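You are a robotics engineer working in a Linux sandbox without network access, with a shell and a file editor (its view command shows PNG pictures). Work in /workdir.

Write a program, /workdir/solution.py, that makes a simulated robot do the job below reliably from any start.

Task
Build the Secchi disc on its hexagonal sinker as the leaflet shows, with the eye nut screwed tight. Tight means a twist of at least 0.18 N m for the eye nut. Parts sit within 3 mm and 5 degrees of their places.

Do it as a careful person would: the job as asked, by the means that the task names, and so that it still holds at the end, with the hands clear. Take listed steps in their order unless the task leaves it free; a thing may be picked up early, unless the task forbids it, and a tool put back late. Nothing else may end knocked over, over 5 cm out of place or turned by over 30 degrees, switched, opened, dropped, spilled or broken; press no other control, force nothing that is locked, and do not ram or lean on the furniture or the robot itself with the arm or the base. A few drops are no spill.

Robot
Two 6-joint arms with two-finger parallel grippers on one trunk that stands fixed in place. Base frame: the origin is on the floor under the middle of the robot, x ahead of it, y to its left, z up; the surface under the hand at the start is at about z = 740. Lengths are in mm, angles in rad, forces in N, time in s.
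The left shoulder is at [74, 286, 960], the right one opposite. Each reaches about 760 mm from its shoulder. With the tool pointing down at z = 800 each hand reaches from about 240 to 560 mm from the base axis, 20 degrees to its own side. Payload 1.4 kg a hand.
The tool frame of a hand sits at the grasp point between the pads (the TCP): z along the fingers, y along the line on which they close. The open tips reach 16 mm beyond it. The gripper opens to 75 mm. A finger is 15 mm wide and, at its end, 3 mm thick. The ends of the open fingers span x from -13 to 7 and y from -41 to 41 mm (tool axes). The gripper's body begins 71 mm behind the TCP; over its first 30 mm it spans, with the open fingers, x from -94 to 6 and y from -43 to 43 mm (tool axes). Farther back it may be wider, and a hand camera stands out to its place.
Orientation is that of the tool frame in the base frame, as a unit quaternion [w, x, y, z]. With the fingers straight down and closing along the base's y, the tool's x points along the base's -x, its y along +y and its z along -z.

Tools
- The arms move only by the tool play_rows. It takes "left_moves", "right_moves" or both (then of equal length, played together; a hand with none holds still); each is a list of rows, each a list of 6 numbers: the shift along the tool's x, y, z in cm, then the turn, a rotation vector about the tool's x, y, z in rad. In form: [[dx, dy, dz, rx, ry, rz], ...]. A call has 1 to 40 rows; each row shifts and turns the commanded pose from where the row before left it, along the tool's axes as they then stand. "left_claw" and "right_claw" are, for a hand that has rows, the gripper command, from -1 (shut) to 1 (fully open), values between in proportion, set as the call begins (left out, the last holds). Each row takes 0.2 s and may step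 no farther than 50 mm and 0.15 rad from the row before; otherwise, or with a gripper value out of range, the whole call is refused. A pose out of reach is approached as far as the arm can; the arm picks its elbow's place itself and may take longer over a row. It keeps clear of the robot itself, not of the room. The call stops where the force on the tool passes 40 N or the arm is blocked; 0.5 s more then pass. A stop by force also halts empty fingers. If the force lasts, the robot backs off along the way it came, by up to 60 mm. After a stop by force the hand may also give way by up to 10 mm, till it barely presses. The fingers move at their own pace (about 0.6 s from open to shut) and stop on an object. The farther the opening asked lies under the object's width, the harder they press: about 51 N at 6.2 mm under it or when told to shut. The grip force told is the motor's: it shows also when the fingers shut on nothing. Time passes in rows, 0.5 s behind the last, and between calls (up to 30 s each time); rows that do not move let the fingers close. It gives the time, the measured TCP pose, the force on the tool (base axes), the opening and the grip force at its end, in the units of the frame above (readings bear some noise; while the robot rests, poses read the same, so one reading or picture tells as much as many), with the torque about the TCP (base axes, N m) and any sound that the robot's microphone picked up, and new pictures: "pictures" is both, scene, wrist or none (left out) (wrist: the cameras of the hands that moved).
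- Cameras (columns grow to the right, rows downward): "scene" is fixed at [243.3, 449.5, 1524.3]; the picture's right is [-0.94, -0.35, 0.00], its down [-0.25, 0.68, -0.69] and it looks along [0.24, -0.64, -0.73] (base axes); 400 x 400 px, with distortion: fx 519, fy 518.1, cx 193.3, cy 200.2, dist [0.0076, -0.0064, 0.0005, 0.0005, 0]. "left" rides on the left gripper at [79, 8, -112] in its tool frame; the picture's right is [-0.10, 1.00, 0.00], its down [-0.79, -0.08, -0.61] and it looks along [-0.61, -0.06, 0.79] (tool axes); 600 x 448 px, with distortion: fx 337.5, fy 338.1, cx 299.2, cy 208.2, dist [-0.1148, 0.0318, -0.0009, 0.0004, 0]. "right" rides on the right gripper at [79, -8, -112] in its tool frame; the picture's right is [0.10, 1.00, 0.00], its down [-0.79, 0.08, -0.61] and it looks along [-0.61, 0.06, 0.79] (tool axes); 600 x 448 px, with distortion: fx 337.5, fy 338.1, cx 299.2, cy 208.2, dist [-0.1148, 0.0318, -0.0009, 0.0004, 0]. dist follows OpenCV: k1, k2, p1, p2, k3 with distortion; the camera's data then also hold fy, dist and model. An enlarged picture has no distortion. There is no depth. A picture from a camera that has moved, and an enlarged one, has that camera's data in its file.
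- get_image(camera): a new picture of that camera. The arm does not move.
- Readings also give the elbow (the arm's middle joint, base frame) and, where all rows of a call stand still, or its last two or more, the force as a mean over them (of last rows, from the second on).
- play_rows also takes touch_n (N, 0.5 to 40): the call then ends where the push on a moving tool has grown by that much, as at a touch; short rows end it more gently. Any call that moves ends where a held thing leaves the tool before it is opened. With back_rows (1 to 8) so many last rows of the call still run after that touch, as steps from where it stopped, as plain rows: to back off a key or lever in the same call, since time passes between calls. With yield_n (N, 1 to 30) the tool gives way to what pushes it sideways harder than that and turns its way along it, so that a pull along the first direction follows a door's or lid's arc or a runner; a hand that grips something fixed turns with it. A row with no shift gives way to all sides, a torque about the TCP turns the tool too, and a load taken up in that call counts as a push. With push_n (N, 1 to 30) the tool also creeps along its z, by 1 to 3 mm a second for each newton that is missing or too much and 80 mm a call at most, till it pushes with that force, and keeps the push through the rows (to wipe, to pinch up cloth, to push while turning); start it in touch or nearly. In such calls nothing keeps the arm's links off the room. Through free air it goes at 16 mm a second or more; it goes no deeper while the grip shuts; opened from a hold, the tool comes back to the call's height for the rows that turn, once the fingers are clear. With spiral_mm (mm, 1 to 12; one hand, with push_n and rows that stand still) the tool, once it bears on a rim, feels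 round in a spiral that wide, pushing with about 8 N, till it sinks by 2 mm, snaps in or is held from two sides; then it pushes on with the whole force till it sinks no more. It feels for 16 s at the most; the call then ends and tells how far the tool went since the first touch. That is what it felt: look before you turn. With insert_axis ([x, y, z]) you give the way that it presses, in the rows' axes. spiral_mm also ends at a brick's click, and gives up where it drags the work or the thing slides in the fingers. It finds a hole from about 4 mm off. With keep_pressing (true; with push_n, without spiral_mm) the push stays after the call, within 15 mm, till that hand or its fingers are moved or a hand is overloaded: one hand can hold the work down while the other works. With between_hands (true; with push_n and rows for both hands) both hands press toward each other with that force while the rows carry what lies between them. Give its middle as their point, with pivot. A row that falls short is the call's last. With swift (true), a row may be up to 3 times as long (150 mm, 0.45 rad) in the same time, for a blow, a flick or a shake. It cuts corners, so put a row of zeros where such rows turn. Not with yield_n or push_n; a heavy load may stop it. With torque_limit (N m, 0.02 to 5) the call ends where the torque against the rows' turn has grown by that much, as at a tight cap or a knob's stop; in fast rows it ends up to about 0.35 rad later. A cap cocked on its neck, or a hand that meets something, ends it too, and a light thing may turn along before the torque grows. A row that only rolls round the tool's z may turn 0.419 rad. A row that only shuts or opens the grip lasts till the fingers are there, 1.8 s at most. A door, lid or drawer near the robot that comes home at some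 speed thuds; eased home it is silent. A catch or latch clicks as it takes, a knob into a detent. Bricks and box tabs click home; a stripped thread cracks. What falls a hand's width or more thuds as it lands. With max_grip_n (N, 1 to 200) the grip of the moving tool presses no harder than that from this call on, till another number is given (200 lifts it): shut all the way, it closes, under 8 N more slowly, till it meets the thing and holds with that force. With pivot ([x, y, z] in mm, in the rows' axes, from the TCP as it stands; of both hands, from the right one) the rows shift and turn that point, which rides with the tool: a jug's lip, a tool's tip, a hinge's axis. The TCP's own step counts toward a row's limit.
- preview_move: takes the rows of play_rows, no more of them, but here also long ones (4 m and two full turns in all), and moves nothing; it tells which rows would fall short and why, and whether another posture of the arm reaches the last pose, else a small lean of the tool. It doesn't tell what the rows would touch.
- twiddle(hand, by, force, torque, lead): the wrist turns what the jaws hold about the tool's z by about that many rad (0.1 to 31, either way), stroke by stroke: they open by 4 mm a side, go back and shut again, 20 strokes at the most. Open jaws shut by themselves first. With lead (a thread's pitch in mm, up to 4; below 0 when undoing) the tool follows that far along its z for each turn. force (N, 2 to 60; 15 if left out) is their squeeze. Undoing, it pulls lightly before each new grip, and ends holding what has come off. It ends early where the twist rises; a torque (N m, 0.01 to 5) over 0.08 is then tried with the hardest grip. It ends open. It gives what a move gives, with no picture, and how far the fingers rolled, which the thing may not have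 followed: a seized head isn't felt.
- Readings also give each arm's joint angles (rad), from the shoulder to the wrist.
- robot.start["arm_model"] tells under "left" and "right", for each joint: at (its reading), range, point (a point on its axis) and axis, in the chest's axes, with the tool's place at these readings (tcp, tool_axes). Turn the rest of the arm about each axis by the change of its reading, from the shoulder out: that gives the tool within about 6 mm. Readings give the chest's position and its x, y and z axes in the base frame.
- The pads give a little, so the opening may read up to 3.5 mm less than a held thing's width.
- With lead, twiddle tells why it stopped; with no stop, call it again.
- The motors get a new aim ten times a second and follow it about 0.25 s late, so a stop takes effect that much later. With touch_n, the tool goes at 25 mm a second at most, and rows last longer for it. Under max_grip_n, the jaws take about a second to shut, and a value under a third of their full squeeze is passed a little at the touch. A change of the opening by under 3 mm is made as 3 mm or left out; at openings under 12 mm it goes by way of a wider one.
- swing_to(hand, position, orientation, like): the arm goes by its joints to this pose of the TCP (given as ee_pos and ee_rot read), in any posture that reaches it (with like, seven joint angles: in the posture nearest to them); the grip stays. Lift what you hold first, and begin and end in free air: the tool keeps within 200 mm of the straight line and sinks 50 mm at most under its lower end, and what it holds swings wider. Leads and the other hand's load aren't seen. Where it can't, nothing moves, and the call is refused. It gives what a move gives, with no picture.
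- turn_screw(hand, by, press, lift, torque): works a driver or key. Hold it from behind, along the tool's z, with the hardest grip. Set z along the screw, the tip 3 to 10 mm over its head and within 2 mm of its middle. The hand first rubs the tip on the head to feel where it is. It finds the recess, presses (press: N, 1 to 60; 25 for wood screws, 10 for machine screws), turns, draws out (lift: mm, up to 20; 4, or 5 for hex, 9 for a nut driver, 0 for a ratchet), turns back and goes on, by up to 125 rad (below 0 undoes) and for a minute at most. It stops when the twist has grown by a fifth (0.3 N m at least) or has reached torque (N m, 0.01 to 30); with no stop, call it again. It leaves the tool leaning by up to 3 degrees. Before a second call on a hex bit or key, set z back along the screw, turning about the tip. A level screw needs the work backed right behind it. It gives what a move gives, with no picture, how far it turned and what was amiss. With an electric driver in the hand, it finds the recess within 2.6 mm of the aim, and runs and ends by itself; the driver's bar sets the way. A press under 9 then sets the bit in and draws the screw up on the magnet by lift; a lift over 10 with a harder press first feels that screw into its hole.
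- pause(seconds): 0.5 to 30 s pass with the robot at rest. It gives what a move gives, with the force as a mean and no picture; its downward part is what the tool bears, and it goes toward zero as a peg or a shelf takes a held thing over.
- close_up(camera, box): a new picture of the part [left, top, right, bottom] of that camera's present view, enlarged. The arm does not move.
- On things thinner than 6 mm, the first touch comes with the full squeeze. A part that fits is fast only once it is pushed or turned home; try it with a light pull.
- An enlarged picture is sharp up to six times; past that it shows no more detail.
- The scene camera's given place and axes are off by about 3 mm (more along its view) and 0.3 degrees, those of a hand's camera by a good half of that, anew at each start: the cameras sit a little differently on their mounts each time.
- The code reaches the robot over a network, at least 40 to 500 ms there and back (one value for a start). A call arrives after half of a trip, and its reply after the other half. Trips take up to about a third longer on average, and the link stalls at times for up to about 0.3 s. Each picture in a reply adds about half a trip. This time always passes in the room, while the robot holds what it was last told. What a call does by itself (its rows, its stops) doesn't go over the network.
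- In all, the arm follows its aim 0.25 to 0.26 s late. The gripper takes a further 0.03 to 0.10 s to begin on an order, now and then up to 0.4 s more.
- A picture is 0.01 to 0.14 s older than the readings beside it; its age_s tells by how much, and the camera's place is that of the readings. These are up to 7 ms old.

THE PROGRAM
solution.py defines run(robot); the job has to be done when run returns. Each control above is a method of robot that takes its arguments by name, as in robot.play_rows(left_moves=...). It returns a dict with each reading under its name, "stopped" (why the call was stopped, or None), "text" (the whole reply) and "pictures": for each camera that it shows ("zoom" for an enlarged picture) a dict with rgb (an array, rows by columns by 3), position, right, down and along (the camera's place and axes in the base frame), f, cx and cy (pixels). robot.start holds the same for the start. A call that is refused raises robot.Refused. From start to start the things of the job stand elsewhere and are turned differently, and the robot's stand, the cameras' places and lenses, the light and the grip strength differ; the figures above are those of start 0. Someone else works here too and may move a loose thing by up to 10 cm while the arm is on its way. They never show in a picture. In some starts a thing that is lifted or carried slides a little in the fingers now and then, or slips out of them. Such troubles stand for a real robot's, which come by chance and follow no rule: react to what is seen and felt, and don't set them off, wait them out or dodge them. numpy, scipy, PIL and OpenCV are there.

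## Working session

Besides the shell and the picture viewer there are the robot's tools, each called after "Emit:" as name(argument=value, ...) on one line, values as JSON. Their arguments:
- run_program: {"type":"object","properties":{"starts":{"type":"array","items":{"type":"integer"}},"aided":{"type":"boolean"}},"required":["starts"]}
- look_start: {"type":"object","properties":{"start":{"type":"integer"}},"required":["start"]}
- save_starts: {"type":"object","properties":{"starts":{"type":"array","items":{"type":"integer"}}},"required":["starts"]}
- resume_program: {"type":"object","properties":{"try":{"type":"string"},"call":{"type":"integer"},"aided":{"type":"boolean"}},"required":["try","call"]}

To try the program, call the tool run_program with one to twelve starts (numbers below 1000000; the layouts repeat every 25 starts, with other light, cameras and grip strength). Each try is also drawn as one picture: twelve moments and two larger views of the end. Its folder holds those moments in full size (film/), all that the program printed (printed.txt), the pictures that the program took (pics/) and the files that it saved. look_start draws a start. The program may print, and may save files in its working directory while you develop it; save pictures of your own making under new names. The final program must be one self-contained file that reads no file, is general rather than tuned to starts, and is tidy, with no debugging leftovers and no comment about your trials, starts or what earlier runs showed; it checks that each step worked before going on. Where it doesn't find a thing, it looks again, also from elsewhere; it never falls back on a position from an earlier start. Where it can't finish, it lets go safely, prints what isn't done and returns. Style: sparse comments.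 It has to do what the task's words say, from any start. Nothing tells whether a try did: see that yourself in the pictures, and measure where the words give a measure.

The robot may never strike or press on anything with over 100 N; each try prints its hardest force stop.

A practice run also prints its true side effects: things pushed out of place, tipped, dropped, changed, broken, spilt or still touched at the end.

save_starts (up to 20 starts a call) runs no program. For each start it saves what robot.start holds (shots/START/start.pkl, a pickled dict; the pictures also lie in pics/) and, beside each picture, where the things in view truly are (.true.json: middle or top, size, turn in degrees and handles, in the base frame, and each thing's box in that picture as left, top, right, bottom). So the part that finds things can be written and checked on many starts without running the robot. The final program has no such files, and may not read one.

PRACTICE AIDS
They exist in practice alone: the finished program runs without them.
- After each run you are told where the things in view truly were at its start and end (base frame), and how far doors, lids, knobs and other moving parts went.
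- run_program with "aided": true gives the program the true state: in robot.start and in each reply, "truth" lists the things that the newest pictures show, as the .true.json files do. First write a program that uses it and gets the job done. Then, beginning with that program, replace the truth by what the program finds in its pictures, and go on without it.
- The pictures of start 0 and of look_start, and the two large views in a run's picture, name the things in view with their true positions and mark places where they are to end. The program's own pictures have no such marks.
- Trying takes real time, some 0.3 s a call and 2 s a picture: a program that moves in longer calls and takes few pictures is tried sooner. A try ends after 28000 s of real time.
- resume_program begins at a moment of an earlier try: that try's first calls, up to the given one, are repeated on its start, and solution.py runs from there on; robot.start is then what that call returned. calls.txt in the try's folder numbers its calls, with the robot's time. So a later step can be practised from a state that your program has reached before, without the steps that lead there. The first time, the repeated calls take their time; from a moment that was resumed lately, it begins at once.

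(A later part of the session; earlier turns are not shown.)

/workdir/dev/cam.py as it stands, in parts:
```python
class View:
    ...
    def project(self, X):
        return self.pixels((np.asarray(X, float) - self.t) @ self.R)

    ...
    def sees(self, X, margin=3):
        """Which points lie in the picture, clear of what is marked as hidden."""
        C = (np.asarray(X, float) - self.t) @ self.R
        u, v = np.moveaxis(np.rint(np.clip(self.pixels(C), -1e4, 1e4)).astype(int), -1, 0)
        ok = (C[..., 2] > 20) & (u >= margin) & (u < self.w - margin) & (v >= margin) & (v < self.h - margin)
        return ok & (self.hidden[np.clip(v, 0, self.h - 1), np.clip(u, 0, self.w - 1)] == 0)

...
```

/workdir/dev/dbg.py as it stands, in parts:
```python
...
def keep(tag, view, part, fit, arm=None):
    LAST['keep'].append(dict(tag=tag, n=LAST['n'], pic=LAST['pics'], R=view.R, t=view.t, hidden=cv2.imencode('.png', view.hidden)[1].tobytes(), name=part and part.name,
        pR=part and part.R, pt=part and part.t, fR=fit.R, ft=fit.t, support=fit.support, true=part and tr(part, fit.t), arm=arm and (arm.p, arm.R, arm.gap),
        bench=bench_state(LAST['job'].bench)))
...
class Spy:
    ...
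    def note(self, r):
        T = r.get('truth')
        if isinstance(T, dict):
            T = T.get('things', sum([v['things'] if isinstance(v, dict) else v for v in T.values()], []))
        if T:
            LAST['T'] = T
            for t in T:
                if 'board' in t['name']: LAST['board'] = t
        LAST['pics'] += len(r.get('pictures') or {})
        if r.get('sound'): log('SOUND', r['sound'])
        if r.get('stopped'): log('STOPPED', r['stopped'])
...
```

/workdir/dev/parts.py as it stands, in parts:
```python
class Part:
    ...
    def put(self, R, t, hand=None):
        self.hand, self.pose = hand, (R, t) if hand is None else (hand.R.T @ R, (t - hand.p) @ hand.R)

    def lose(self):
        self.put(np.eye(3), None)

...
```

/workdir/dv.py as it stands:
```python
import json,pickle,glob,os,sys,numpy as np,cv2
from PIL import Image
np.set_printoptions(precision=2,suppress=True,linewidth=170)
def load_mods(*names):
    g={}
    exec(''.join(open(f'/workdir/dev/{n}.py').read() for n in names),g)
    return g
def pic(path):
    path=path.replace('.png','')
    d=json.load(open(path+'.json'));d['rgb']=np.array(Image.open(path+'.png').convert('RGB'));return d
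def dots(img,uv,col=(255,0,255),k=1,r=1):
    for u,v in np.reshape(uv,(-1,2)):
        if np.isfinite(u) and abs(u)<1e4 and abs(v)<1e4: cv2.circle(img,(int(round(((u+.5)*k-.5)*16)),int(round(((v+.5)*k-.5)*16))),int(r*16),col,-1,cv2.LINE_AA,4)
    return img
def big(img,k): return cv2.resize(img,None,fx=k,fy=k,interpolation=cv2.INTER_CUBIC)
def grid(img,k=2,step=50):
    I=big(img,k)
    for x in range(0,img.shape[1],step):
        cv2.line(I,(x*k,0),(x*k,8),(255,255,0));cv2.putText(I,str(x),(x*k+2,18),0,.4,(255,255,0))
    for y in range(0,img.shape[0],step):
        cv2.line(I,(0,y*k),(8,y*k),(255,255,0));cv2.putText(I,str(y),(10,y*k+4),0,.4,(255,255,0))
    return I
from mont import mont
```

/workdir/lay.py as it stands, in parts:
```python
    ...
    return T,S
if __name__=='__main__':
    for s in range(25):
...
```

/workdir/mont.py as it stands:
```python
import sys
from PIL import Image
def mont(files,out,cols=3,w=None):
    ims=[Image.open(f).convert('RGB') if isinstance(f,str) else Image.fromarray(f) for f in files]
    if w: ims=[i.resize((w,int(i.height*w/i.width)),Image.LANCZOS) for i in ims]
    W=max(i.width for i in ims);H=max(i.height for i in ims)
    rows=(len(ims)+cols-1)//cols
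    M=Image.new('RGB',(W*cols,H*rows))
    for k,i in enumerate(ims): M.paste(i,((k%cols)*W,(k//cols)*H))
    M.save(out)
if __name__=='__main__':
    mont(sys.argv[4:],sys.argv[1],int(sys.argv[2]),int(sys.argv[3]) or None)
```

View /workdir/runs/018_start125/film.png

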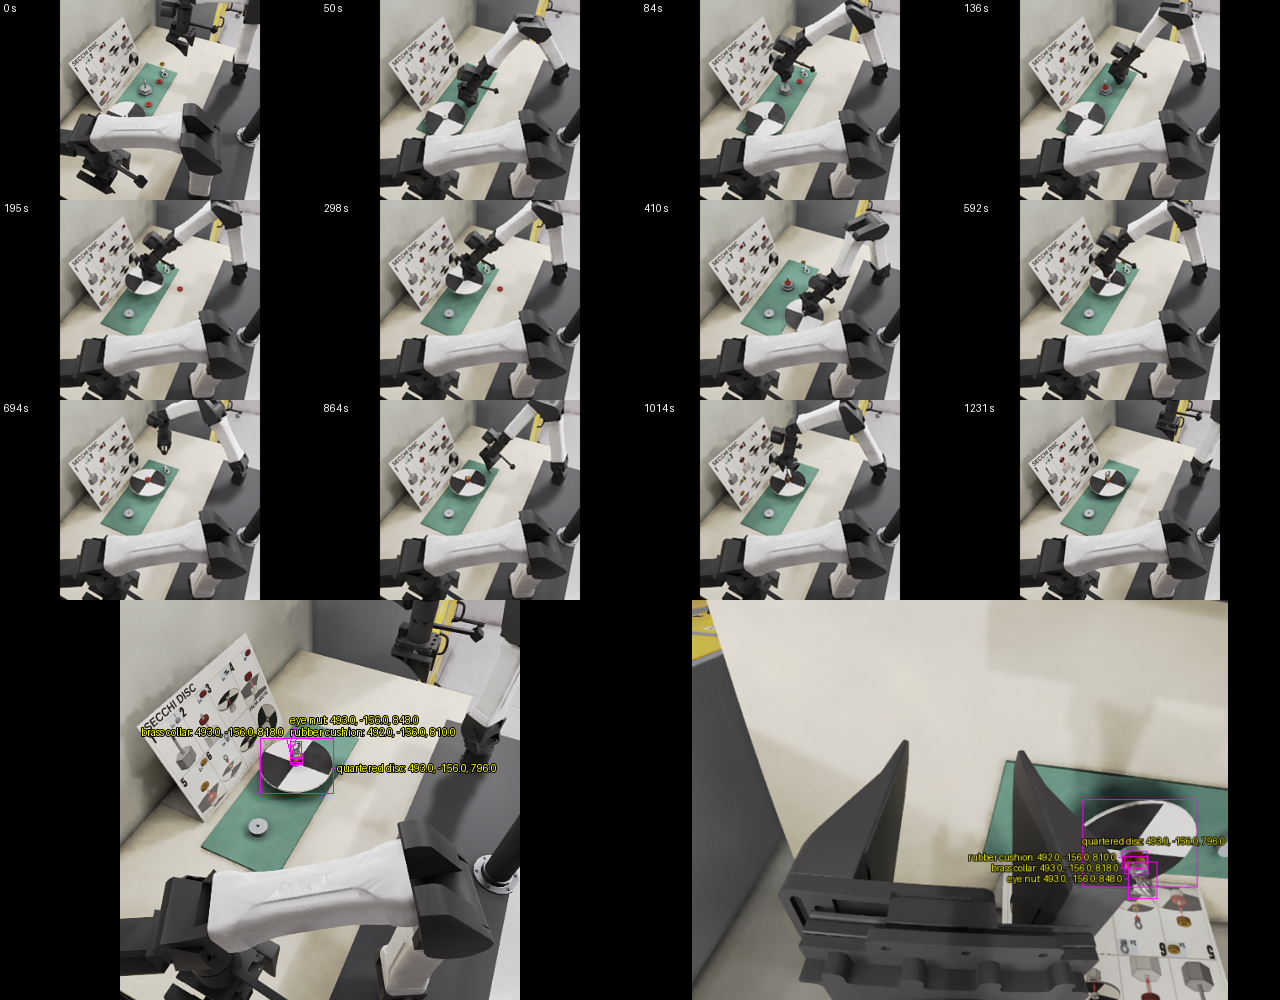

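```bash
cd /workdir; sed -i "s/if 'board' in t\['name'\]: LAST/if 'work board' in t['name']: LAST/" dev/dbg.py; awk -F'[][]' '$2>=126 && $2<=149' runs/018_start125/printed.txt | cut -c1-170; echo; grep -v -E '\] (down|turn|cal|travel|stroke|grasp)' runs/018_start124/printed.txt | cut -c1-170 | head -120; ls -la --time-style=full-iso runs/018_start124 runs/018_start125 | cut -c30-
```

```text
[126] measure disc 0.77 150 [  0.48 209.42  28.01] [0.   0.01 1.  ] -0.1 ERR [ 58.5 769.4  -0.5] yaw -90.0 tilt 0
[127] gap 27.3 50.8 [-0.14  0.88 -0.56] [-1.8 -2.1  0.7]
[129] held disc 0.78 [ 2.82  0.52 11.65] [-0.68  0.   -0.73] 27.3 [-11.82 199.65  46.81] ERR [ 58.  770.5   1.3] yaw -90.0 tilt 4
[129] travel right [ -4.19  -4.2  127.93] 13.3 2
[132] cal right 0 0.0 [0. 0. 0.] [0. 0. 0.] [0.85 1.11 0.64] 0.0 0
[133] held disc 0.77 [ 2.77  0.31 12.22] [-0.69  0.   -0.73] 27.3 [ -8.04  -2.07 103.7 ] ERR [ 57.8 770.9   2.2] yaw -90.0 tilt 3
[139] cal right 0 0.0 [0. 0. 0.] [0. 0. 0.] [0.85 1.1  0.64] 0.0 0
[140] held disc 0.75 [ 2.22  0.92 11.5 ] [-0.69  0.   -0.73] 27.3 [ -0.32   0.3  105.04] ERR [ 57.7 771.3   1.5] yaw -90.0 tilt 0
[141] down [-0.32  0.25 90.92] [ 9.58  4.93 10.69] [ 2.9  0.9 -0.2] 0.9 27.3
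[142] down [ 1.02  1.1  89.  ] [ 8.77  3.27 10.11] [ 0.1 -0.2 -1.7] 1.5 27.3
[143] down [ 2.19  1.14 89.17] [7.14 2.71 7.54] [-0.4  0.6 -0.8] 4.1 27.3
[144] down [ 2.74  1.34 88.99] [5.8  1.05 5.33] [-5.8 -1.8 -2. ] 6.4 27.3
[145] down [ 3.13  0.91 89.02] [3.83 1.15 2.94] [-2.1 -0.2  0.5] 9.0 27.3
[146] down [ 2.82  1.02 88.8 ] [2.44 0.6  0.78] [-0.7  0.6  2.8] 11.3 27.3
[147] down [ 2.9   1.03 88.89] [ 0.76  0.2  -1.7 ] [ 1.1 -0.4  1.9] 13.8 27.3
[148] down [ 2.71  1.23 88.6 ] [-0.32 -1.27 -3.79] [ 0.3 -0.3  4.9] 16.1 27.3
[149] held disc 0.75 [ 2.4   0.34 11.75] [-0.69  0.   -0.73] 27.3 [  2.93   0.76 100.8 ] ERR [ 57.  770.8   1.3] yaw -90.0 tilt 1
[149] try (0, 0) [ 3.08  0.78 88.3 ]

[0] mount left [-0.45  1.77  1.63] 0.73
[1] mount right [0.46 0.15 0.34] 0.9
[6] spot cushion [-63.99 -68.38   0.  ] (0.87, array([-62.79, -70.58,   4.78]), array([-0.01,  0.01,  1.  ]))
[7] spot cushion [ -13.47 -235.48   -8.  ] (0.76, array([ -10.11, -240.75,   -5.04]), array([-0.01,  0.  ,  1.  ]))
[8] spot collar [ -58.06 -127.67    0.  ] (0.99, array([ -55.88, -130.72,    3.46]), array([-0.01,  0.01,  1.  ]))
[9] spot eye nut [   1.23 -127.67    0.  ] (0.87, array([  14.17, -125.68,    7.84]), array([ 0.7 ,  0.67, -0.24]))
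[17] STEP [] board [492.0, 30.0, 757.0] -90.0 cpu 7
[21] measure cushion 1.0 95 [-63.27 -71.79   4.97] [-0.01  0.    1.  ] 0.0 ERR [-1.3 -0.8  1. ] yaw -152.0 tilt 0
[26] measure cushion 1.0 95 [-63.26 -71.78   4.89] [-0. -0.  1.] 0.0 ERR [-1.3 -0.8  0.9] yaw -152.0 tilt 0
[32] measure cushion 1.0 95 [-63.14 -71.4    4.76] [-0. -0.  1.] 0.0 ERR [-1.1 -0.4  0.8] yaw -152.0 tilt 0
[33] gap 31.1 16.1 [ 1.37 -0.72 -0.1 ] [ 3.9  1.9 -0.1]
[35] held cushion 0.97 [ 3.14  0.5  14.14] [-0.5  -0.   -0.87] 31.1 [-66.44 -73.07  42.92] ERR [-2.4 -0.1  1.9] yaw -151.0 tilt 1
[39] held cushion 0.99 [ 2.38  0.93 14.15] [-0.5  -0.   -0.87] 31.1 [  0.16  -0.29 110.89] ERR [-0.8 -0.3  0.9] yaw -149.0 tilt 1
[53] held cushion 1.0 [ 2.67  0.38 13.71] [-0.5  -0.   -0.87] 31.1 [-1.56 -0.61 92.26] ERR [-0.6  0.4  1.3] yaw -149.0 tilt 1
[57] held cushion 0.99 [ 2.59  0.35 13.88] [-0.5  -0.   -0.87] 31.1 [-0.15  0.34 96.17] ERR [-0.2  0.3  1.2] yaw -149.0 tilt 1
[67] held cushion 0.97 [ 3.02  1.9  13.66] [-0.5  -0.   -0.87] 31.1 [-0.72  1.29 89.43] ERR [-1.7  1.3  0.4] yaw -149.0 tilt 1
[67] try (0, 0) [-0.7   1.3  85.43]
[76] held cushion 0.99 [ 2.73  0.16 14.03] [-0.5  -0.01 -0.87] 31.1 [-0.33 -1.22 96.25] ERR [-0.3  0.8  1.3] yaw -149.0 tilt 1
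[84] held cushion 0.99 [ 2.98  0.16 13.92] [-0.5  -0.   -0.87] 31.1 [-1.5  -1.65 94.78] ERR [-0.5  0.4  0.8] yaw -149.0 tilt 1
[89] held cushion 1.0 [ 2.66  0.37 13.79] [-0.5  -0.   -0.87] 31.1 [-1.22  0.2  86.26] ERR [-0.2  1.2  1.3] yaw -149.0 tilt 1
[89] try (-1.8, 0) [-1.21  0.21 82.26]
[99] held cushion 0.78 [ 2.93  1.72 12.69] [-0.5  -0.   -0.86] 31.1 [-2.39 -0.24 35.38] ERR [-1.4  0.8  1.4] yaw -149.0 tilt 1
[105] measure cushion 0.93 95 [-0.57 -0.07 34.38] [-0.01 -0.    1.  ] 2.4 ERR [0.4 0.9 0.4] yaw -149.0 tilt 0
[105] STEP ['cushion'] board [492.0, 30.0, 757.0] -90.0 cpu 9
[109] measure eye nut 0.84 132 [  15.1  -125.25    8.09] [ 0.69  0.69 -0.24] 134.1 ERR [-0.4  0.3  0.6] yaw 135.0 tilt 104
[112] measure eye nut 0.89 123 [  15.01 -125.      7.89] [ 0.68  0.7  -0.24] 134.6 ERR [-0.4  0.5  0.5] yaw 135.0 tilt 104
[117] measure eye nut 0.86 109 [  15.21 -124.88    7.64] [ 0.67  0.7  -0.24] 134.7 ERR [-0.2  0.6  0.2] yaw 135.0 tilt 104
[122] measure eye nut 0.91 98 [  15.03 -124.34    7.54] [ 0.67  0.7  -0.24] 135.0 ERR [-0.3  1.1  0.1] yaw 135.0 tilt 104
[123] gap 33.6 27.0 [ 0.77 -0.34  0.22] [-1.5 -1.3  0.8]
[125] held eye nut 0.85 [ 1.75  0.48 11.89] [-0.7   0.31  0.65] 33.6 [   8.41 -125.93   42.97] ERR [0.1 1.5 0.6] yaw 135.0 tilt 105
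[135] measure eye nut 0.78 124 [ -91.55 -305.31    0.73] [ 0.97 -0.08 -0.24] 83.9 ERR [-0.8 -0.8  1.3] yaw 84.0 tilt 104
[135] STEP ['cushion'] board [492.0, 30.0, 757.0] -90.0 cpu 10
[140] measure disc 0.72 135 [  0.07 210.12  28.53] [-0.  0.  1.] 0.1 ERR [0.1 0.1 0. ] yaw -90.0 tilt 0
[144] measure disc 0.75 144 [  0.16 209.86  28.56] [-0.01 -0.    1.  ] 0.9 ERR [ 0.2 -0.1  0.1] yaw -90.0 tilt 0
[148] measure disc 0.71 149 [  0.41 209.31  28.67] [-0. -0.  1.] 0.6 ERR [ 0.4 -0.7  0.2] yaw -90.0 tilt 0
[149] gap 26.9 55.3 [ 0.25  0.44 -0.06] [-0.5 -1.5  1. ]
[151] held disc 0.78 [ 2.29 -0.56 12.64] [-0.59 -0.   -0.81] 26.9 [-11.02 212.16  57.93] ERR [-0.1 -0.8  1.4] yaw -90.0 tilt 3
[155] held disc 0.78 [ 2.03 -0.69 12.61] [-0.59 -0.   -0.81] 26.9 [-10.01   5.96 105.5 ] ERR [-0.1  0.   3. ] yaw -91.0 tilt 3
[159] held disc 0.8 [ 1.92 -0.73 12.72] [-0.59 -0.   -0.81] 26.9 [ -0.26  -0.41 104.49] ERR [0.7 0.6 4. ] yaw -91.0 tilt 1
[165] held disc 0.79 [ 1.91 -0.71 12.54] [-0.59 -0.   -0.81] 26.9 [ 0.36  0.05 95.67] ERR [0.4 0.1 3.2] yaw -91.0 tilt 0
[165] try (0, 0) [ 0.35  0.06 83.17]
[178] held disc 0.68 [ 1.75 -0.62 12.41] [-0.6 -0.  -0.8] 26.9 [ 1.12 -0.49 53.31] ERR [ 1.1 -0.5  2.8] yaw -91.0 tilt 0
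[184] measure disc 0.83 173 [-0.9   1.81 54.65] [-0. -0.  1.] -0.7 ERR [-0.9  1.8  4.1] yaw -91.0 tilt 0
[184] TROUBLE the disc does not sit on the stud
[185] STEP ['cushion'] board [492.0, 30.0, 757.0] -90.0 cpu 18
[190] measure disc 0.77 128 [ 0.03  0.59 51.86] [-0.  0.  1.] -0.5 ERR [0.  0.6 1.4] yaw -91.0 tilt 0
[196] measure disc 0.75 131 [ 0.27  0.51 51.91] [-0.  0.  1.] -0.8 ERR [0.3 0.5 1.4] yaw -91.0 tilt 0
[200] measure disc 0.76 134 [ 0.13  0.35 51.64] [-0.  0.  1.] -0.8 ERR [0.1 0.3 1.1] yaw -91.0 tilt 0
[201] gap 27.1 55.1 [ 1.02  0.19 -0.82] [-0.1 -1.4 -0.2]
[203] held disc 0.82 [ 2.12  0.33 11.33] [-0.48 -0.   -0.88] 27.1 [-3.27 -1.5  97.04] ERR [-1.3  0.5  2.5] yaw -91.0 tilt 1
[206] held disc 0.8 [ 1.79 -0.16 11.25] [-0.48 -0.01 -0.88] 27.1 [ -6.58  -3.73 104.15] ERR [-0.7  0.2  1.7] yaw -90.0 tilt 2
[211] held disc 0.81 [ 2.36  0.38 12.19] [-0.48 -0.   -0.88] 27.1 [ -0.68   0.49 103.48] ERR [-0.7  0.5  2. ] yaw -90.0 tilt 0
[215] held disc 0.79 [ 1.71  0.58 11.36] [-0.48 -0.   -0.88] 27.1 [ -0.23   0.02 103.81] ERR [-1.2  1.   2.3] yaw -90.0 tilt 0
[223] held disc 0.77 [ 1.59 -0.76 11.44] [-0.48 -0.   -0.88] 27.1 [ 0.19 -0.62 93.47] ERR [0.2 0.4 2. ] yaw -90.0 tilt 0
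[223] try (0, 0) [ 0.22 -0.63 80.97]
[232] held disc 0.85 [ 1.71  0.06 11.63] [-0.48 -0.   -0.88] 27.1 [-0.28  1.47 51.82] ERR [-1.3  1.5  1.3] yaw -90.0 tilt 0
[238] measure disc 0.81 174 [-0.88  0.41 52.67] [-0.01 -0.    1.  ] 0.3 ERR [-1.9  0.4  2.2] yaw -90.0 tilt 0
[238] STEP ['cushion', 'disc'] board [491.0, 30.0, 757.0] -90.0 cpu 21
[242] measure cushion 0.99 96 [ -10.79 -237.88   -3.35] [-0.02  0.01  1.  ] 0.0 ERR [-0.8  0.1  0.7] yaw 60.0 tilt 0
[248] measure cushion 0.94 95 [ -10.62 -238.24   -3.44] [-0.01  0.02  1.  ] -0.0 ERR [-0.6 -0.2  0.6] yaw 60.0 tilt 0
[253] measure cushion 0.84 96 [ -10.69 -237.86   -3.61] [-0.01  0.02  1.  ] -0.0 ERR [-0.7  0.1  0.4] yaw 60.0 tilt 0
[254] gap 31.1 16.4 [-0.95 -0.4   0.08] [-5.2 -1.3  3.5]
[256] held cushion 0.91 [ 3.56 -0.27 14.73] [-0.5  -0.   -0.87] 31.1 [ -15.87 -238.4    36.17] ERR [-1.9  0.6  1.2] yaw 60.0 tilt 0
[260] held cushion 0.97 [ 3.77  0.45 12.91] [-0.5  -0.   -0.86] 31.1 [ -3.51  -3.04 112.18] ERR [-2.5 -1.   1.2] yaw 142.0 tilt 1
[267] held cushion 1.0 [ 4.07  0.33 12.51] [-0.51 -0.   -0.86] 31.1 [-0.22  0.27 94.48] ERR [-2.2 -0.7  1.5] yaw 142.0 tilt 1
[275] held cushion 0.98 [ 4.24  0.26 12.44] [-0.51 -0.   -0.86] 31.1 [-0.25 -0.51 90.74] ERR [-2.3 -1.5 -0.3] yaw 142.0 tilt 1
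[275] try (0, 0) [-0.25 -0.51 86.74]
[290] held cushion 0.99 [ 4.02  0.14 12.27] [-0.51 -0.   -0.86] 31.1 [-1.73 -1.72 93.65] ERR [-2.7 -0.7  0.6] yaw 142.0 tilt 1
[299] held cushion 0.98 [ 4.19  0.38 12.57] [-0.51 -0.   -0.86] 31.1 [-1.62 -0.   89.42] ERR [-3.6 -0.  -0.6] yaw 142.0 tilt 2
[299] try (-1.8, 0) [-1.62 -0.01 85.42]
[305] held cushion 0.98 [ 3.84  1.07 12.19] [-0.51  0.   -0.86] 31.1 [ 0.98  0.71 95.35] ERR [-3.  -1.3  0.4] yaw 142.0 tilt 1
[314] held cushion 1.0 [ 3.82  0.56 12.24] [-0.51 -0.   -0.86] 31.1 [ 2.08  1.32 91.51] ERR [-2.9 -0.7  0.5] yaw 142.0 tilt 2
[314] try (1.8, 0) [ 2.08  1.35 87.51]
[319] held cushion 1.0 [ 4.36  0.34 12.3 ] [-0.51 -0.   -0.86] 31.1 [-1.34  0.3  94.51] ERR [-2.3 -0.7  1.5] yaw 142.0 tilt 1
[329] held cushion 0.99 [ 4.    0.36 12.26] [-0.51 -0.   -0.86] 31.1 [-0.51  1.72 95.55] ERR [-2.5 -1.3  0.6] yaw 142.0 tilt 1
[338] held cushion 0.98 [ 4.22  0.44 12.1 ] [-0.52  0.   -0.86] 31.1 [-0.62  2.34 91.11] ERR [-2.6 -1.7  0.1] yaw 142.0 tilt 2
[338] try (0, 1.7) [-0.61  2.36 87.11]
[346] held cushion 1.0 [ 3.8   0.21 12.1 ] [-0.51 -0.   -0.86] 31.1 [ 1.51 -1.16 96.02] ERR [-2.5 -1.2  1. ] yaw 142.0 tilt 2
[355] held cushion 0.98 [ 3.81 -1.44 12.22] [-0.51  0.   -0.86] 31.1 [ 1.91 -1.82 91.31] ERR [-1.1 -1.8  0.3] yaw 142.0 tilt 1
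[355] try (0, -1.7) [ 1.93 -1.82 87.31]
[362] held cushion 1.0 [ 4.13  0.34 12.15] [-0.52  0.   -0.86] 31.1 [-4.36 -0.56 95.1 ] ERR [-2.4 -1.6  1.1] yaw 142.0 tilt 1
[367] held cushion 1.0 [ 3.87  0.52 12.09] [-0.52 -0.   -0.86] 31.1 [-2.87 -2.06 95.94] ERR [-1.9 -1.1  0.9] yaw 142.0 tilt 1
[375] held cushion 0.99 [ 4.12  0.63 12.19] [-0.52 -0.   -0.86] 31.1 [-3.22 -1.57 85.67] ERR [-2.2 -1.6  0.7] yaw 142.0 tilt 1
[375] try (-3.5, 0) [-3.23 -1.57 81.67]
[380] held cushion 0.93 [ 3.53  0.55 12.68] [-0.51 -0.   -0.86] 31.1 [-2.76 -0.52 62.6 ] ERR [-2.8 -0.5  0.6] yaw 142.0 tilt 1
[386] measure cushion 0.94 96 [-0.27 -0.5  62.17] [-0.03 -0.01  1.  ] 83.0 ERR [-0.3 -0.5  0.2] yaw 142.0 tilt 0
[386] STEP ['cushion', 'disc', 'cushion'] board [492.0, 30.0, 757.0] -90.0 cpu 25
[390] measure collar 1.0 98 [ -56.11 -129.05    3.97] [-0.01 -0.    1.  ] 0.0 ERR [-0.1 -0.1 -0. ] yaw -120.0 tilt 0
[396] measure collar 1.0 98 [ -56.05 -129.1     3.78] [-0.01 -0.01  1.  ] 0.0 ERR [-0.1 -0.1 -0.2] yaw -120.0 tilt 0
[404] measure collar 0.97 98 [ -55.61 -128.11    3.1 ] [-0.02 -0.01  1.  ] 0.0 ERR [ 0.4  0.9 -0.9] yaw -120.0 tilt 0
[405] gap 27.9 25.5 [ 0.24 -0.83 -0.16] [-2.4 -0.3  1.1]
[407] held collar 0.95 [ 3.36  0.5  13.56] [-0.49 -0.   -0.87] 27.9 [ -62.15 -130.54   42.23] ERR [-0.1  0.5  0.2] yaw -121.0 tilt 1
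[411] held collar 0.99 [ 3.16  0.4  14.27] [-0.48 -0.   -0.88] 27.9 [ -1.3    0.84 108.64] ERR [ 0.7  0.8 -0.4] yaw -109.0 tilt 0
[423] held collar 0.99 [ 3.03  0.4  13.91] [-0.48  0.   -0.88] 27.9 [-0.21 -0.53 94.66] ERR [-0.2  0.5 -0.3] yaw -108.0 tilt 1
[429] held collar 0.96 [ 3.17  0.04 13.37] [-0.48 -0.   -0.87] 27.9 [-0.66 -0.34 85.58] ERR [ 0.3 -0.3 -0.4] yaw -108.0 tilt 1
[429] try (0, 0) [-0.68 -0.34 81.08]
[433] held collar 0.88 [ 3.61  0.55 12.79] [-0.48 -0.   -0.88] 27.9 [-1.32  0.5  71.73] ERR [-0.3  0.5 -0.3] yaw -108.0 tilt 0
[439] measure collar 0.82 99 [-1.85 -0.51 71.88] [-0.02 -0.01  1.  ] 12.9 ERR [-0.9 -0.5  1.9] yaw -108.0 tilt 0
[439] STEP ['cushion', 'disc', 'cushion', 'collar'] board [492.0, 30.0, 757.0] -90.0 cpu 27
[443] measure eye nut 0.85 133 [ -91.81 -305.6     0.53] [ 0.97 -0.08 -0.24] 84.0 ERR [-1.1 -1.1  1.1] yaw 84.0 tilt 104
[447] measure eye nut 0.94 104 [ -92.36 -305.32   -0.18] [ 0.97 -0.08 -0.24] 84.0 ERR [-1.7 -0.8  0.4] yaw 84.0 tilt 104
[450] measure eye nut 0.91 103 [ -92.29 -304.93   -0.34] [ 0.97 -0.08 -0.24] 84.0 ERR [-1.6 -0.4  0.2] yaw 84.0 tilt 104
[458] gap 34.9 0.9 [ 6.4  -2.1   0.11] [-1.9  0.4  3.8]
[459] STOPPED stopped in row 4 (right hand): the held thing left the tool; the commanded pose is now the measured one
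[460] held eye nut 0.32 [ 1.39 -0.35  4.04] [-0.48  0.14  0.87] 15.8 [ -96.76 -305.84   20.75] ERR [ 3.7 -3.5 23.1] yaw 84.0 tilt 104
[460] TROUBLE the eye nut is not in the fingers as it should be
[461] STEP ['cushion', 'disc', 'cushion', 'collar'] board [492.0, 30.0, 757.0] -90.0 cpu 28
[465] spot eye nut [ -87.1  -294.81   -8.  ] (0.34, array([-101.49, -301.86,   -1.12]), array([-0.96, -0.22, -0.16]))
[468] on stud eye nut 0.21 [ -0.01  -0.7  102.94]
[471] spot eye nut [-106.48 -301.65   -8.  ] (0.8, array([-101.04, -303.92,   -1.29]), array([ 0.97, -0.08, -0.24]))
[475] measure eye nut 0.86 133 [-100.84 -304.4     0.21] [ 0.97 -0.08 -0.24] 84.0 ERR [-1.1 -0.9  0.7] yaw 84.0 tilt 104
[480] measure eye nut 0.92 105 [-101.37 -304.29    0.11] [ 0.97 -0.08 -0.24] 84.1 ERR [-1.7 -0.8  0.7] yaw 84.0 tilt 104
[495] measure eye nut 0.91 102 [-101.02 -304.01   -0.67] [ 0.97 -0.08 -0.24] 84.2 ERR [-1.3 -0.5 -0.1] yaw 84.0 tilt 104
[498] gap 35.3 3.6 [ 0.38 -3.9  -0.08] [-7.9 -0.2 14.2]
[499] STOPPED stopped in row 9 (right hand): the held thing left the tool; the commanded pose is now the measured one
[500] held eye nut 0.2 [ 8.02 11.42 17.25] [-0.77 -0.02  0.64] 6.9 [ -92.97 -292.32   29.95] ERR [ 5.6 12.3 14. ] yaw 6.0 tilt 0
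[500] TROUBLE the eye nut is not in the fingers as it should be
[501] STOPPED stopped in row 3 (right hand): the held thing left the tool; the commanded pose is now the measured one
[501] STEP ['cushion', 'disc', 'cushion', 'collar'] board [492.0, 30.0, 757.0] -90.0 cpu 29
[507] on stud eye nut 0.24 [ -0.42   0.06 103.16]


4096 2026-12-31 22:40:28.654057588 +0000 .
4096 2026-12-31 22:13:38.818007814 +0000 ..
6084 1970-01-01 00:00:00.000000000 +0000 calls.txt
3673 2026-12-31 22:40:09.210096806 +0000 ck.pkl
4096 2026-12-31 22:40:28.586057586 +0000 film
4703 1970-01-01 00:00:00.000000000 +0000 film.png
3110 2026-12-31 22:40:09.206056987 +0000 keep.pkl
6384 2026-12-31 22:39:38.301858298 +0000 pics
8258 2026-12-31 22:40:09.198481026 +0000 printed.txt
6446 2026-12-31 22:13:38.826847927 +0000 solution.py



4096 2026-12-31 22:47:35.038070772 +0000 .
4096 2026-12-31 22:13:38.818007814 +0000 ..
8949 1970-01-01 00:00:00.000000000 +0000 calls.txt
7297 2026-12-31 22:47:05.919675447 +0000 ck.pkl
4096 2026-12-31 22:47:34.974070770 +0000 film
2075 1970-01-01 00:00:00.000000000 +0000 film.png
7166 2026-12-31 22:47:05.914069871 +0000 keep.pkl
0480 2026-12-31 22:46:28.554617336 +0000 pics
7143 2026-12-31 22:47:05.910069871 +0000 printed.txt
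6446 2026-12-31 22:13:38.647737586 +0000 solution.py
```

```bash
cd /workdir; for r in 124 125; do echo == $r; awk -F'[][]' -v r=$r '(r==124 && $2>=500 && $2<=640) || (r==125 && $2>=530 && $2<=760)' runs/018_start$r/printed.txt | grep -v -E '\] (down|turn|cal|travel)' | cut -c1-170; done; grep -E '\] cal' runs/018_start124/printed.txt | awk -F'[][]' '$2>=170 && $2<=270 || ($2>=440 && $2<500)' | cut -c1-130
```

```text
== 124
[500] held eye nut 0.2 [ 8.02 11.42 17.25] [-0.77 -0.02  0.64] 6.9 [ -92.97 -292.32   29.95] ERR [ 5.6 12.3 14. ] yaw 6.0 tilt 0
[500] TROUBLE the eye nut is not in the fingers as it should be
[501] STOPPED stopped in row 3 (right hand): the held thing left the tool; the commanded pose is now the measured one
[501] STEP ['cushion', 'disc', 'cushion', 'collar'] board [492.0, 30.0, 757.0] -90.0 cpu 29
[507] on stud eye nut 0.24 [ -0.42   0.06 103.16]
[510] spot eye nut [ -98.4  -311.75   -8.  ] (0.64, array([-108.79, -304.19,   23.48]), array([-0.01, -0.  ,  1.  ]))
[510] grasp eye nut right 36.0 [-109.4  -299.65   34.4 ] -1.39 0.5 49.5
[514] measure eye nut 0.79 143 [-106.45 -304.79   23.85] [-0.01  0.    1.  ] 6.6 ERR [ 0.6 -0.8  0.3] yaw 7.0 tilt 0
[514] grasp eye nut right 38.0 [-107.04 -300.25   34.77] -1.39 0.5 49.5
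[519] measure eye nut 0.86 142 [-106.75 -304.62   23.6 ] [-0.01  0.01  1.  ] 6.3 ERR [ 0.3 -0.7  0.1] yaw 7.0 tilt 0
[526] measure eye nut 0.86 139 [-106.79 -305.     23.39] [-0.  0.  1.] 6.4 ERR [ 0.2 -1.  -0.1] yaw 7.0 tilt 0
[527] gap 35.7 5.4 [0.06 0.39 2.24] [3.7 1.4 0.3]
[529] held eye nut 0.93 [ 2.65 -0.47 13.17] [-0.45  0.   -0.89] 35.7 [-108.53 -303.02   67.26] ERR [0.5 1.8 0.8] yaw 7.0 tilt 1
[529] hang [26.79 28.35]
[531] held eye nut 0.9 [ 3.03 -0.61 12.49] [-0.44  0.   -0.9 ] 34.9 [-108.77 -303.18   67.86] ERR [0.3 1.6 1.4] yaw 6.0 tilt 1
[535] held eye nut 0.93 [ 2.67  0.25 12.2 ] [-0.44  0.   -0.9 ] 34.9 [ -0.2   -3.44 134.57] ERR [-1.2 -0.5  0.1] yaw 122.0 tilt 2
[549] held eye nut 0.93 [ 2.89  0.26 12.21] [-0.44  0.   -0.9 ] 34.9 [ -0.7    0.28 120.79] ERR [-0.7 -0.7  0.3] yaw 123.0 tilt 1
[554] held eye nut 0.92 [ 2.78  0.61 12.14] [-0.41  0.   -0.91] 34.9 [ -1.55  -0.53 114.16] ERR [-1.4 -0.4  0.7] yaw 123.0 tilt 0
[554] try (0, 0) [-0.74 -0.05 83.17]
[560] measure eye nut 0.91 144 [ -1.43  -1.08 114.92] [-0.02 -0.01  1.  ] 122.6 ERR [-1.3 -1.   1.4] yaw 123.0 tilt 0
[560] STEP ['cushion', 'disc', 'cushion', 'collar', 'eye nut'] board [492.0, 30.0, 757.0] -90.0 cpu 31
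[560] sweep right (np.float64(2.3000000000000003), 0.55, np.float64(1.7410758680985325), np.float64(-0.5989241319014678))
[569] stroke 0 7.3 0.0 ERR [-0.   0.   1.4] yaw 100.0 tilt 0
[580] stroke 1 7.1 -0.02 ERR [-0.   0.   1.4] yaw -79.0 tilt 0
[590] stroke 2 7.3 0.0 ERR [-0.   0.   2.4] yaw 100.0 tilt 0
[601] stroke 3 7.3 0.02 ERR [-0.   0.   2.4] yaw -81.0 tilt 0
[621] stroke 4 7.6 0.01 ERR [-0.   0.   3.4] yaw 100.0 tilt 0
[639] stroke 5 7.3 0.0 ERR [-0.   0.   4.4] yaw -80.0 tilt 0
== 125
[534] held cushion 0.97 [ 5.46  0.56 11.83] [-0.52 -0.01 -0.85] 30.9 [ 1.05 -2.21 96.24] ERR [-3.9 -0.2  1.2] yaw 127.0 tilt 1
[543] held cushion 0.98 [ 4.85  0.43 11.49] [-0.52 -0.01 -0.85] 30.9 [ 1.52 -1.34 91.97] ERR [-3.5 -0.3  1. ] yaw 127.0 tilt 1
[543] try (0, -1.7) [ 1.53 -1.33 87.97]
[548] held cushion 0.97 [ 5.32  0.35 11.59] [-0.53 -0.01 -0.85] 30.9 [-2.88 -1.87 94.25] ERR [ 53.1 805.1   1.3] yaw 127.0 tilt 1
[556] held cushion 0.98 [ 5.26  0.31 11.37] [-0.52 -0.01 -0.85] 30.9 [-3.36 -0.97 95.48] ERR [ 53.6 805.    1.5] yaw 127.0 tilt 1
[563] held cushion 0.98 [ 5.13  0.22 11.65] [-0.52 -0.01 -0.85] 30.9 [-3.85 -0.71 84.9 ] ERR [ 53.2 805.3   0.9] yaw 127.0 tilt 1
[563] try (-3.5, 0) [-3.87 -0.69 80.9 ]
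[568] held cushion 0.94 [ 4.97  0.8  11.51] [-0.52 -0.   -0.85] 30.9 [-3.46 -0.34 63.2 ] ERR [ 53.5 805.7   1.2] yaw 127.0 tilt 1
[574] measure cushion 0.98 95 [-0.53  0.18 62.81] [-0.02 -0.01  1.  ] -1.9 ERR [-0.5  1.2  0.8] yaw 123.0 tilt 0
[574] STEP ['cushion', 'disc', 'cushion'] board [493.0, -105.0, 757.0] -90.0 cpu 28
[574] grasp collar right 39.9 [   8.64 -250.51    9.84] -0.11 0.47 44.0
[578] measure collar 0.97 81 [   9.32 -229.27   -2.52] [0.02 0.01 1.  ] -0.0 ERR [-0.7  0.7  1.5] yaw 39.0 tilt 0
[578] grasp collar right 35.9 [   8.44 -226.17   11.26] -1.03 0.35 44.0
[581] measure collar 0.81 98 [  10.39 -230.05   -3.36] [0.01 0.01 1.  ] 0.0 ERR [ 0.4 -0.   0.6] yaw 39.0 tilt 0
[581] grasp collar right 36.8 [   9.5  -226.87   10.72] -1.03 0.36 44.0
[585] measure collar 0.8 98 [  10.53 -230.39   -3.8 ] [0.01 0.02 1.  ] 0.0 ERR [ 0.5 -0.4  0.2] yaw 39.0 tilt 0
[589] measure collar 0.78 98 [  10.57 -229.79   -3.66] [-0.    0.02  1.  ] 0.1 ERR [0.6 0.2 0.3] yaw 39.0 tilt 0
[590] gap 27.8 29.6 [ 1.05 -1.05 -0.29] [-1.5 -0.2 -0.7]
[592] held collar 1.0 [ 2.55  0.56 13.46] [-0.36 -0.01 -0.93] 27.8 [   6.97 -229.69   33.27] ERR [-0.  -0.7  0.3] yaw 38.0 tilt 1
[596] held collar 0.97 [ 3.88  0.51 12.77] [-0.35  0.   -0.94] 27.8 [ -1.44  -3.68 106.1 ] ERR [-1.4  0.3  1.1] yaw 125.0 tilt 0
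[603] held collar 0.91 [ 3.89  0.28 12.04] [-0.33 -0.01 -0.94] 27.8 [-0.7   0.11 95.99] ERR [-1.7  0.1  1. ] yaw 126.0 tilt 1
[608] held collar 0.98 [ 3.97  0.18 11.72] [-0.33 -0.02 -0.94] 27.8 [-0.44 -0.01 87.22] ERR [-1.4 -0.   1.2] yaw 126.0 tilt 1
[608] try (0, 0) [-0.44  0.   82.72]
[612] held collar 0.86 [ 4.04  0.46 12.  ] [-0.33 -0.01 -0.94] 27.8 [-0.4   0.01 71.71] ERR [-1.4  0.   0.7] yaw 126.0 tilt 1
[618] measure collar 0.86 98 [-0.06  0.27 71.86] [-0.01 -0.02  1.  ] 87.8 ERR [-1.1  0.3  1.9] yaw 126.0 tilt 0
[618] STEP ['cushion', 'disc', 'cushion', 'collar'] board [493.0, -105.0, 757.0] -90.0 cpu 31
[618] grasp eye nut right 38.2 [ -48.59 -154.94   19.24] -0.67 0.5 49.5
[622] measure eye nut 0.86 142 [ -47.76 -157.22    8.5 ] [-0.73  0.65 -0.22] -130.6 ERR [-2.   0.6  0.9] yaw -130.0 tilt 104
[622] grasp eye nut right 37.5 [ -51.83 -154.93   20.01] -0.67 0.5 49.5
[628] measure eye nut 0.83 144 [ -46.53 -156.98    7.6 ] [-0.73  0.65 -0.22] -130.4 ERR [-0.8  0.8  0. ] yaw -130.0 tilt 104
[634] measure eye nut 0.89 144 [ -46.84 -156.77    7.78] [-0.73  0.65 -0.22] -130.2 ERR [-1.1  1.   0.2] yaw -130.0 tilt 104
[635] gap 35.6 4.9 [-0.24 -0.15 -0.07] [-1.2 -0.3 -0.1]
[637] held eye nut 0.93 [ 1.34  0.45 13.88] [-0.01 -0.   -1.  ] 35.6 [ -51.5  -157.15   44.83] ERR [-1.   1.3  0.1] yaw -131.0 tilt 27
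[637] hang [ 0.78 27.96]
[640] held eye nut 0.71 [-1.84 -3.   10.4 ] [-0.64  0.03  0.76] 35.6 [   1.33 -168.97  125.87] ERR [-13.2  -1.7   3.4] yaw -94.0 tilt 28
[640] hang [139.85  81.73]
[645] held eye nut 0.92 [ 2.54  0.59 14.75] [-0.1 -0.  -1. ] 35.6 [-101.71 -160.89   68.29] ERR [-2.5  1.4  1.4] yaw -95.0 tilt 27
[645] hang [  5.52 -20.09]
[650] held eye nut 0.77 [ 4.96  0.28 15.62] [-0.41  0.    0.91] 35.6 [   4.05 -164.84  120.05] ERR [-10.2   1.5  -1.7] yaw -93.0 tilt 21
[650] hang [155.49  81.5 ]
[655] held eye nut 0.92 [ 2.91  0.92 15.6 ] [ 0.04  0.01 -1.  ] 35.6 [-164.74 -164.18   68.82] ERR [-2.6  2.1  2. ] yaw -96.0 tilt 27
[655] hang [ -2.37 -28.62]
[660] held eye nut 0.82 [ 0.57 -4.65 13.47] [-0.58 -0.02  0.81] 35.6 [   3.32 -169.47  126.3 ] ERR [-11.5  -2.9   2.4] yaw -94.0 tilt 18
[660] hang [144.54  81.43]
[662] STOPPED stopped in row 39 (right hand): the held thing left the tool; the commanded pose is now the measured one
[662] TROUBLE the right hand was stopped on its way
[663] STEP ['cushion', 'disc', 'cushion', 'collar'] board [493.0, -105.0, 757.0] -90.0 cpu 34
[667] spot eye nut [ -55.41 -166.3     0.  ] (0.76, array([ -58.47, -167.86,   30.16]), array([0.  , 0.01, 1.  ]))
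[667] grasp eye nut right 39.8 [ -62.94 -166.86   41.08] -0.12 0.5 49.5
[671] measure eye nut 0.88 143 [ -59.15 -168.17   30.93] [0.01 0.   1.  ] 78.9 ERR [-1.2  0.8 -0.6] yaw -101.0 tilt 0
[671] grasp eye nut right 41.8 [ -63.64 -167.23   41.85] -0.12 0.5 49.5
[675] measure eye nut 0.84 142 [ -59.44 -168.22   30.74] [0.01 0.   1.  ] 78.7 ERR [-1.5  0.8 -0.8] yaw -101.0 tilt 0
[681] measure eye nut 0.87 139 [ -59.94 -168.61   30.93] [-0.01  0.01  1.  ] 78.2 ERR [-1.9  0.4 -0.6] yaw -101.0 tilt 0
[682] gap 35.6 5.2 [-0.23  1.24 -1.98] [ 2.2  0.3 -0.2]
[684] held eye nut 0.9 [-0.16  0.14  9.29] [-0.45  0.   -0.89] 35.6 [ -65.42 -165.71   71.1 ] ERR [-2.3  1.2 -0.4] yaw -101.0 tilt 1
[684] hang [26.58 27.56]
[686] held eye nut 0.89 [ 0.38 -0.05  9.71] [-0.45  0.   -0.89] 34.8 [ -64.23 -165.94   72.51] ERR [-2.1  1.   0. ] yaw -101.0 tilt 1
[690] held eye nut 0.92 [0.48 0.21 9.66] [-0.45  0.   -0.89] 34.8 [ -2.54  -1.86 135.22] ERR [ 54.4 805.1   0.7] yaw -73.0 tilt 2
[702] held eye nut 0.92 [0.72 0.29 9.49] [-0.45  0.01 -0.89] 34.8 [ -0.6    0.25 121.77] ERR [ 55.4 805.2   1.3] yaw -72.0 tilt 2
[713] held eye nut 0.94 [0.55 0.26 9.7 ] [-0.48 -0.   -0.88] 34.8 [  0.51   0.24 114.92] ERR [ 55.3 805.2   0.4] yaw -72.0 tilt 3
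[713] try (0, 0) [-0.39  0.26 83.93]
[719] measure eye nut 0.93 145 [ -0.99   0.22 114.56] [-0.01  0.    1.  ] 108.1 ERR [ 55.1 805.2   1.1] yaw -72.0 tilt 0
[719] STEP ['cushion', 'disc', 'cushion', 'collar', 'eye nut'] board [550.0, 700.0, 859.0] -90.0 cpu 35
[719] sweep right (np.float64(2.3), 0.45, np.float64(1.4810496152249755), np.float64(-0.8589503847750245))
[729] stroke 0 7.3 0.0 ERR [-1.   0.   1.1] yaw -95.0 tilt 0
[739] stroke 1 7.3 -0.02 ERR [0.  1.  1.1] yaw 85.0 tilt 0
[749] stroke 2 7.0 -0.06 ERR [0.  1.  2.1] yaw -95.0 tilt 0
[760] stroke 3 7.3 0.0 ERR [0.  0.  2.1] yaw 85.0 tilt 0
[183] cal left 0 0.0 [-0.23 -0.06  0.24] [ 1.24 -1.46  0.13] [1.64 1.57 0.92] 0.89 143
[189] cal right 0 0.0 [-0.24  0.04  0.14] [-0.43 -0.24 -0.46] [0.89 1.01 0.63] 0.88 97
[195] cal right 0 0.0 [-0.2  -0.01  0.04] [ 0.4  -0.6   0.13] [0.67 0.82 0.47] 0.83 84
[205] cal right 0 0.0 [-0.09 -0.    0.04] [ 0.22 -0.15  0.18] [0.72 0.87 0.49] 1.0 39
[210] cal right 0 0.0 [-0.06 -0.    0.08] [-0.23  0.15  0.16] [0.76 0.91 0.51] 1.0 29
[214] cal right 0 0.0 [-0.04 -0.    0.07] [-0.23  0.2   0.18] [0.76 0.91 0.51] 0.97 33
[237] cal right 0 0.0 [-0.14  0.05  0.13] [-0.62  0.68 -0.65] [0.92 1.03 0.67] 0.88 166
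[241] cal right 0 0.0 [-0.14 -0.06 -0.06] [ 0.81 -1.42  0.25] [1.47 1.22 0.83] 0.95 43
[247] cal right 0 0.0 [-0.03 -0.09  0.01] [0.06 0.29 0.07] [1.39 1.   0.84] 0.9 42
[259] cal right 0 0.0 [-0.37  0.1   0.21] [-0.79  0.54  0.66] [0.85 0.99 0.6 ] 0.71 224
[266] cal right 0 0.0 [-0.32  0.12  0.09] [-0.09 -0.17  0.36] [0.58 0.74 0.37] 0.66 214
[442] cal right 0 0.0 [-0.03  0.06  0.11] [ 0.04  1.36 -0.91] [1.01 1.12 0.81] 0.77 103
[446] cal right 0 0.0 [-0.1  -0.16  0.05] [ 0.14 -0.19  0.21] [0.75 0.82 0.57] 0.85 91
[464] cal right 0 0.0 [0.04 0.08 0.03] [ 0.19 -1.07  0.36] [0.92 0.98 0.66] 0.7 367
[467] cal right 0 0.0 [-0.12  0.05 -0.09] [ 0.63 -0.28 -0.02] [0.76 0.92 0.53] 0.7 395
[470] cal right 0 0.0 [-0.09 -0.   -0.09] [-0.08 -2.04  0.44] [0.82 0.97 0.62] 0.98 140
[474] cal right 0 0.0 [0.01 0.09 0.12] [-0.17  1.3  -0.68] [0.91 1.03 0.68] 0.78 107
[479] cal right 0 0.0 [-0.07 -0.13  0.03] [-0.13  0.23 -0.1 ] [0.76 0.84 0.52] 0.86 94
```

```bash
cd /workdir; cat > kp.py <<'E'
# helpers for keep.pkl
from dv import *
def load_run(r,g):
    K=pickle.load(open(f'/workdir/runs/{r}/keep.pkl','rb'))
    F=sorted(glob.glob(f'/workdir/runs/{r}/pics/*.png'),key=lambda f:(int(os.path.basename(f).split('_')[0]),f))
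    for k in K: k['file']=F[min(k['pic']-1,len(F)-1)]
    return K
def view_of(k,g):
    v=g['View'](pic(k['file']));v.R,v.t=k['R'],k['t'];v.hidden=cv2.imdecode(np.frombuffer(k['hidden'],np.uint8),0);return v
def bench_of(k,g):
    B=g['Bench']();parts,stack=k['bench']
    for p,(pose,hand,Rt,steady) in zip(B.parts,parts):
        p.put(*Rt) if Rt else p.lose()
        p.steady=steady
    B.stack=[B.parts[i] for i in stack];return B
def part_of(k,B): return {'cushion':B.cushions[0],'collar':B.collar,'disc':B.disc,'eye nut':B.nut}[k['name']]
def draw(k,g,model=True):
    v=view_of(k,g);B=bench_of(k,g);I=v.rgb.copy()
    sh=B.landmarks if k['tag']=='cal' else part_of(k,B).edges
    E=g['moved'](sh((v.t-k['ft'])@k['fR']),k['fR'],k['ft']);E=E[v.sees(E[:,:3])]
    if model: dots(I,v.project(E[:,:3]),(0,255,255),r=1)
    cv2.putText(I,'%d %s %.2f'%(k['n'],k['tag'],k['support']),(5,20),0,.6,(255,0,255),2);return I
if __name__=='__main__':
    g=load_mods('kin','cam','fit','shapes','parts','arm','bench');K=load_run(sys.argv[1],g)
    ns=[int(a) for a in sys.argv[2:]]
    mont([draw(k,g) for k in K if k['n'] in ns],'m.png',3)
E
python3 kp.py 018_start124 446 450 460 495 184 238 266 237 144; sed -n '444,460p' runs/018_start124/calls.txt | tr '\n' ';'; ls runs/018_start124/pics/*.png | wc -l
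```

```text
444 500.1 s play_rows;445 501.0 s play_rows;446 501.2 s get_image;447 501.6 s close_up;448 502.8 s play_rows;449 503.7 s play_rows;450 503.9 s close_up;451 504.9 s play_rows;452 505.8 s play_rows;453 506.8 s play_rows;454 507.8 s play_rows;455 508.7 s play_rows;456 509.6 s play_rows;457 510.5 s play_rows;458 512.6 s play_rows;459 514.9 s play_rows;460 515.1 s close_up;164
```

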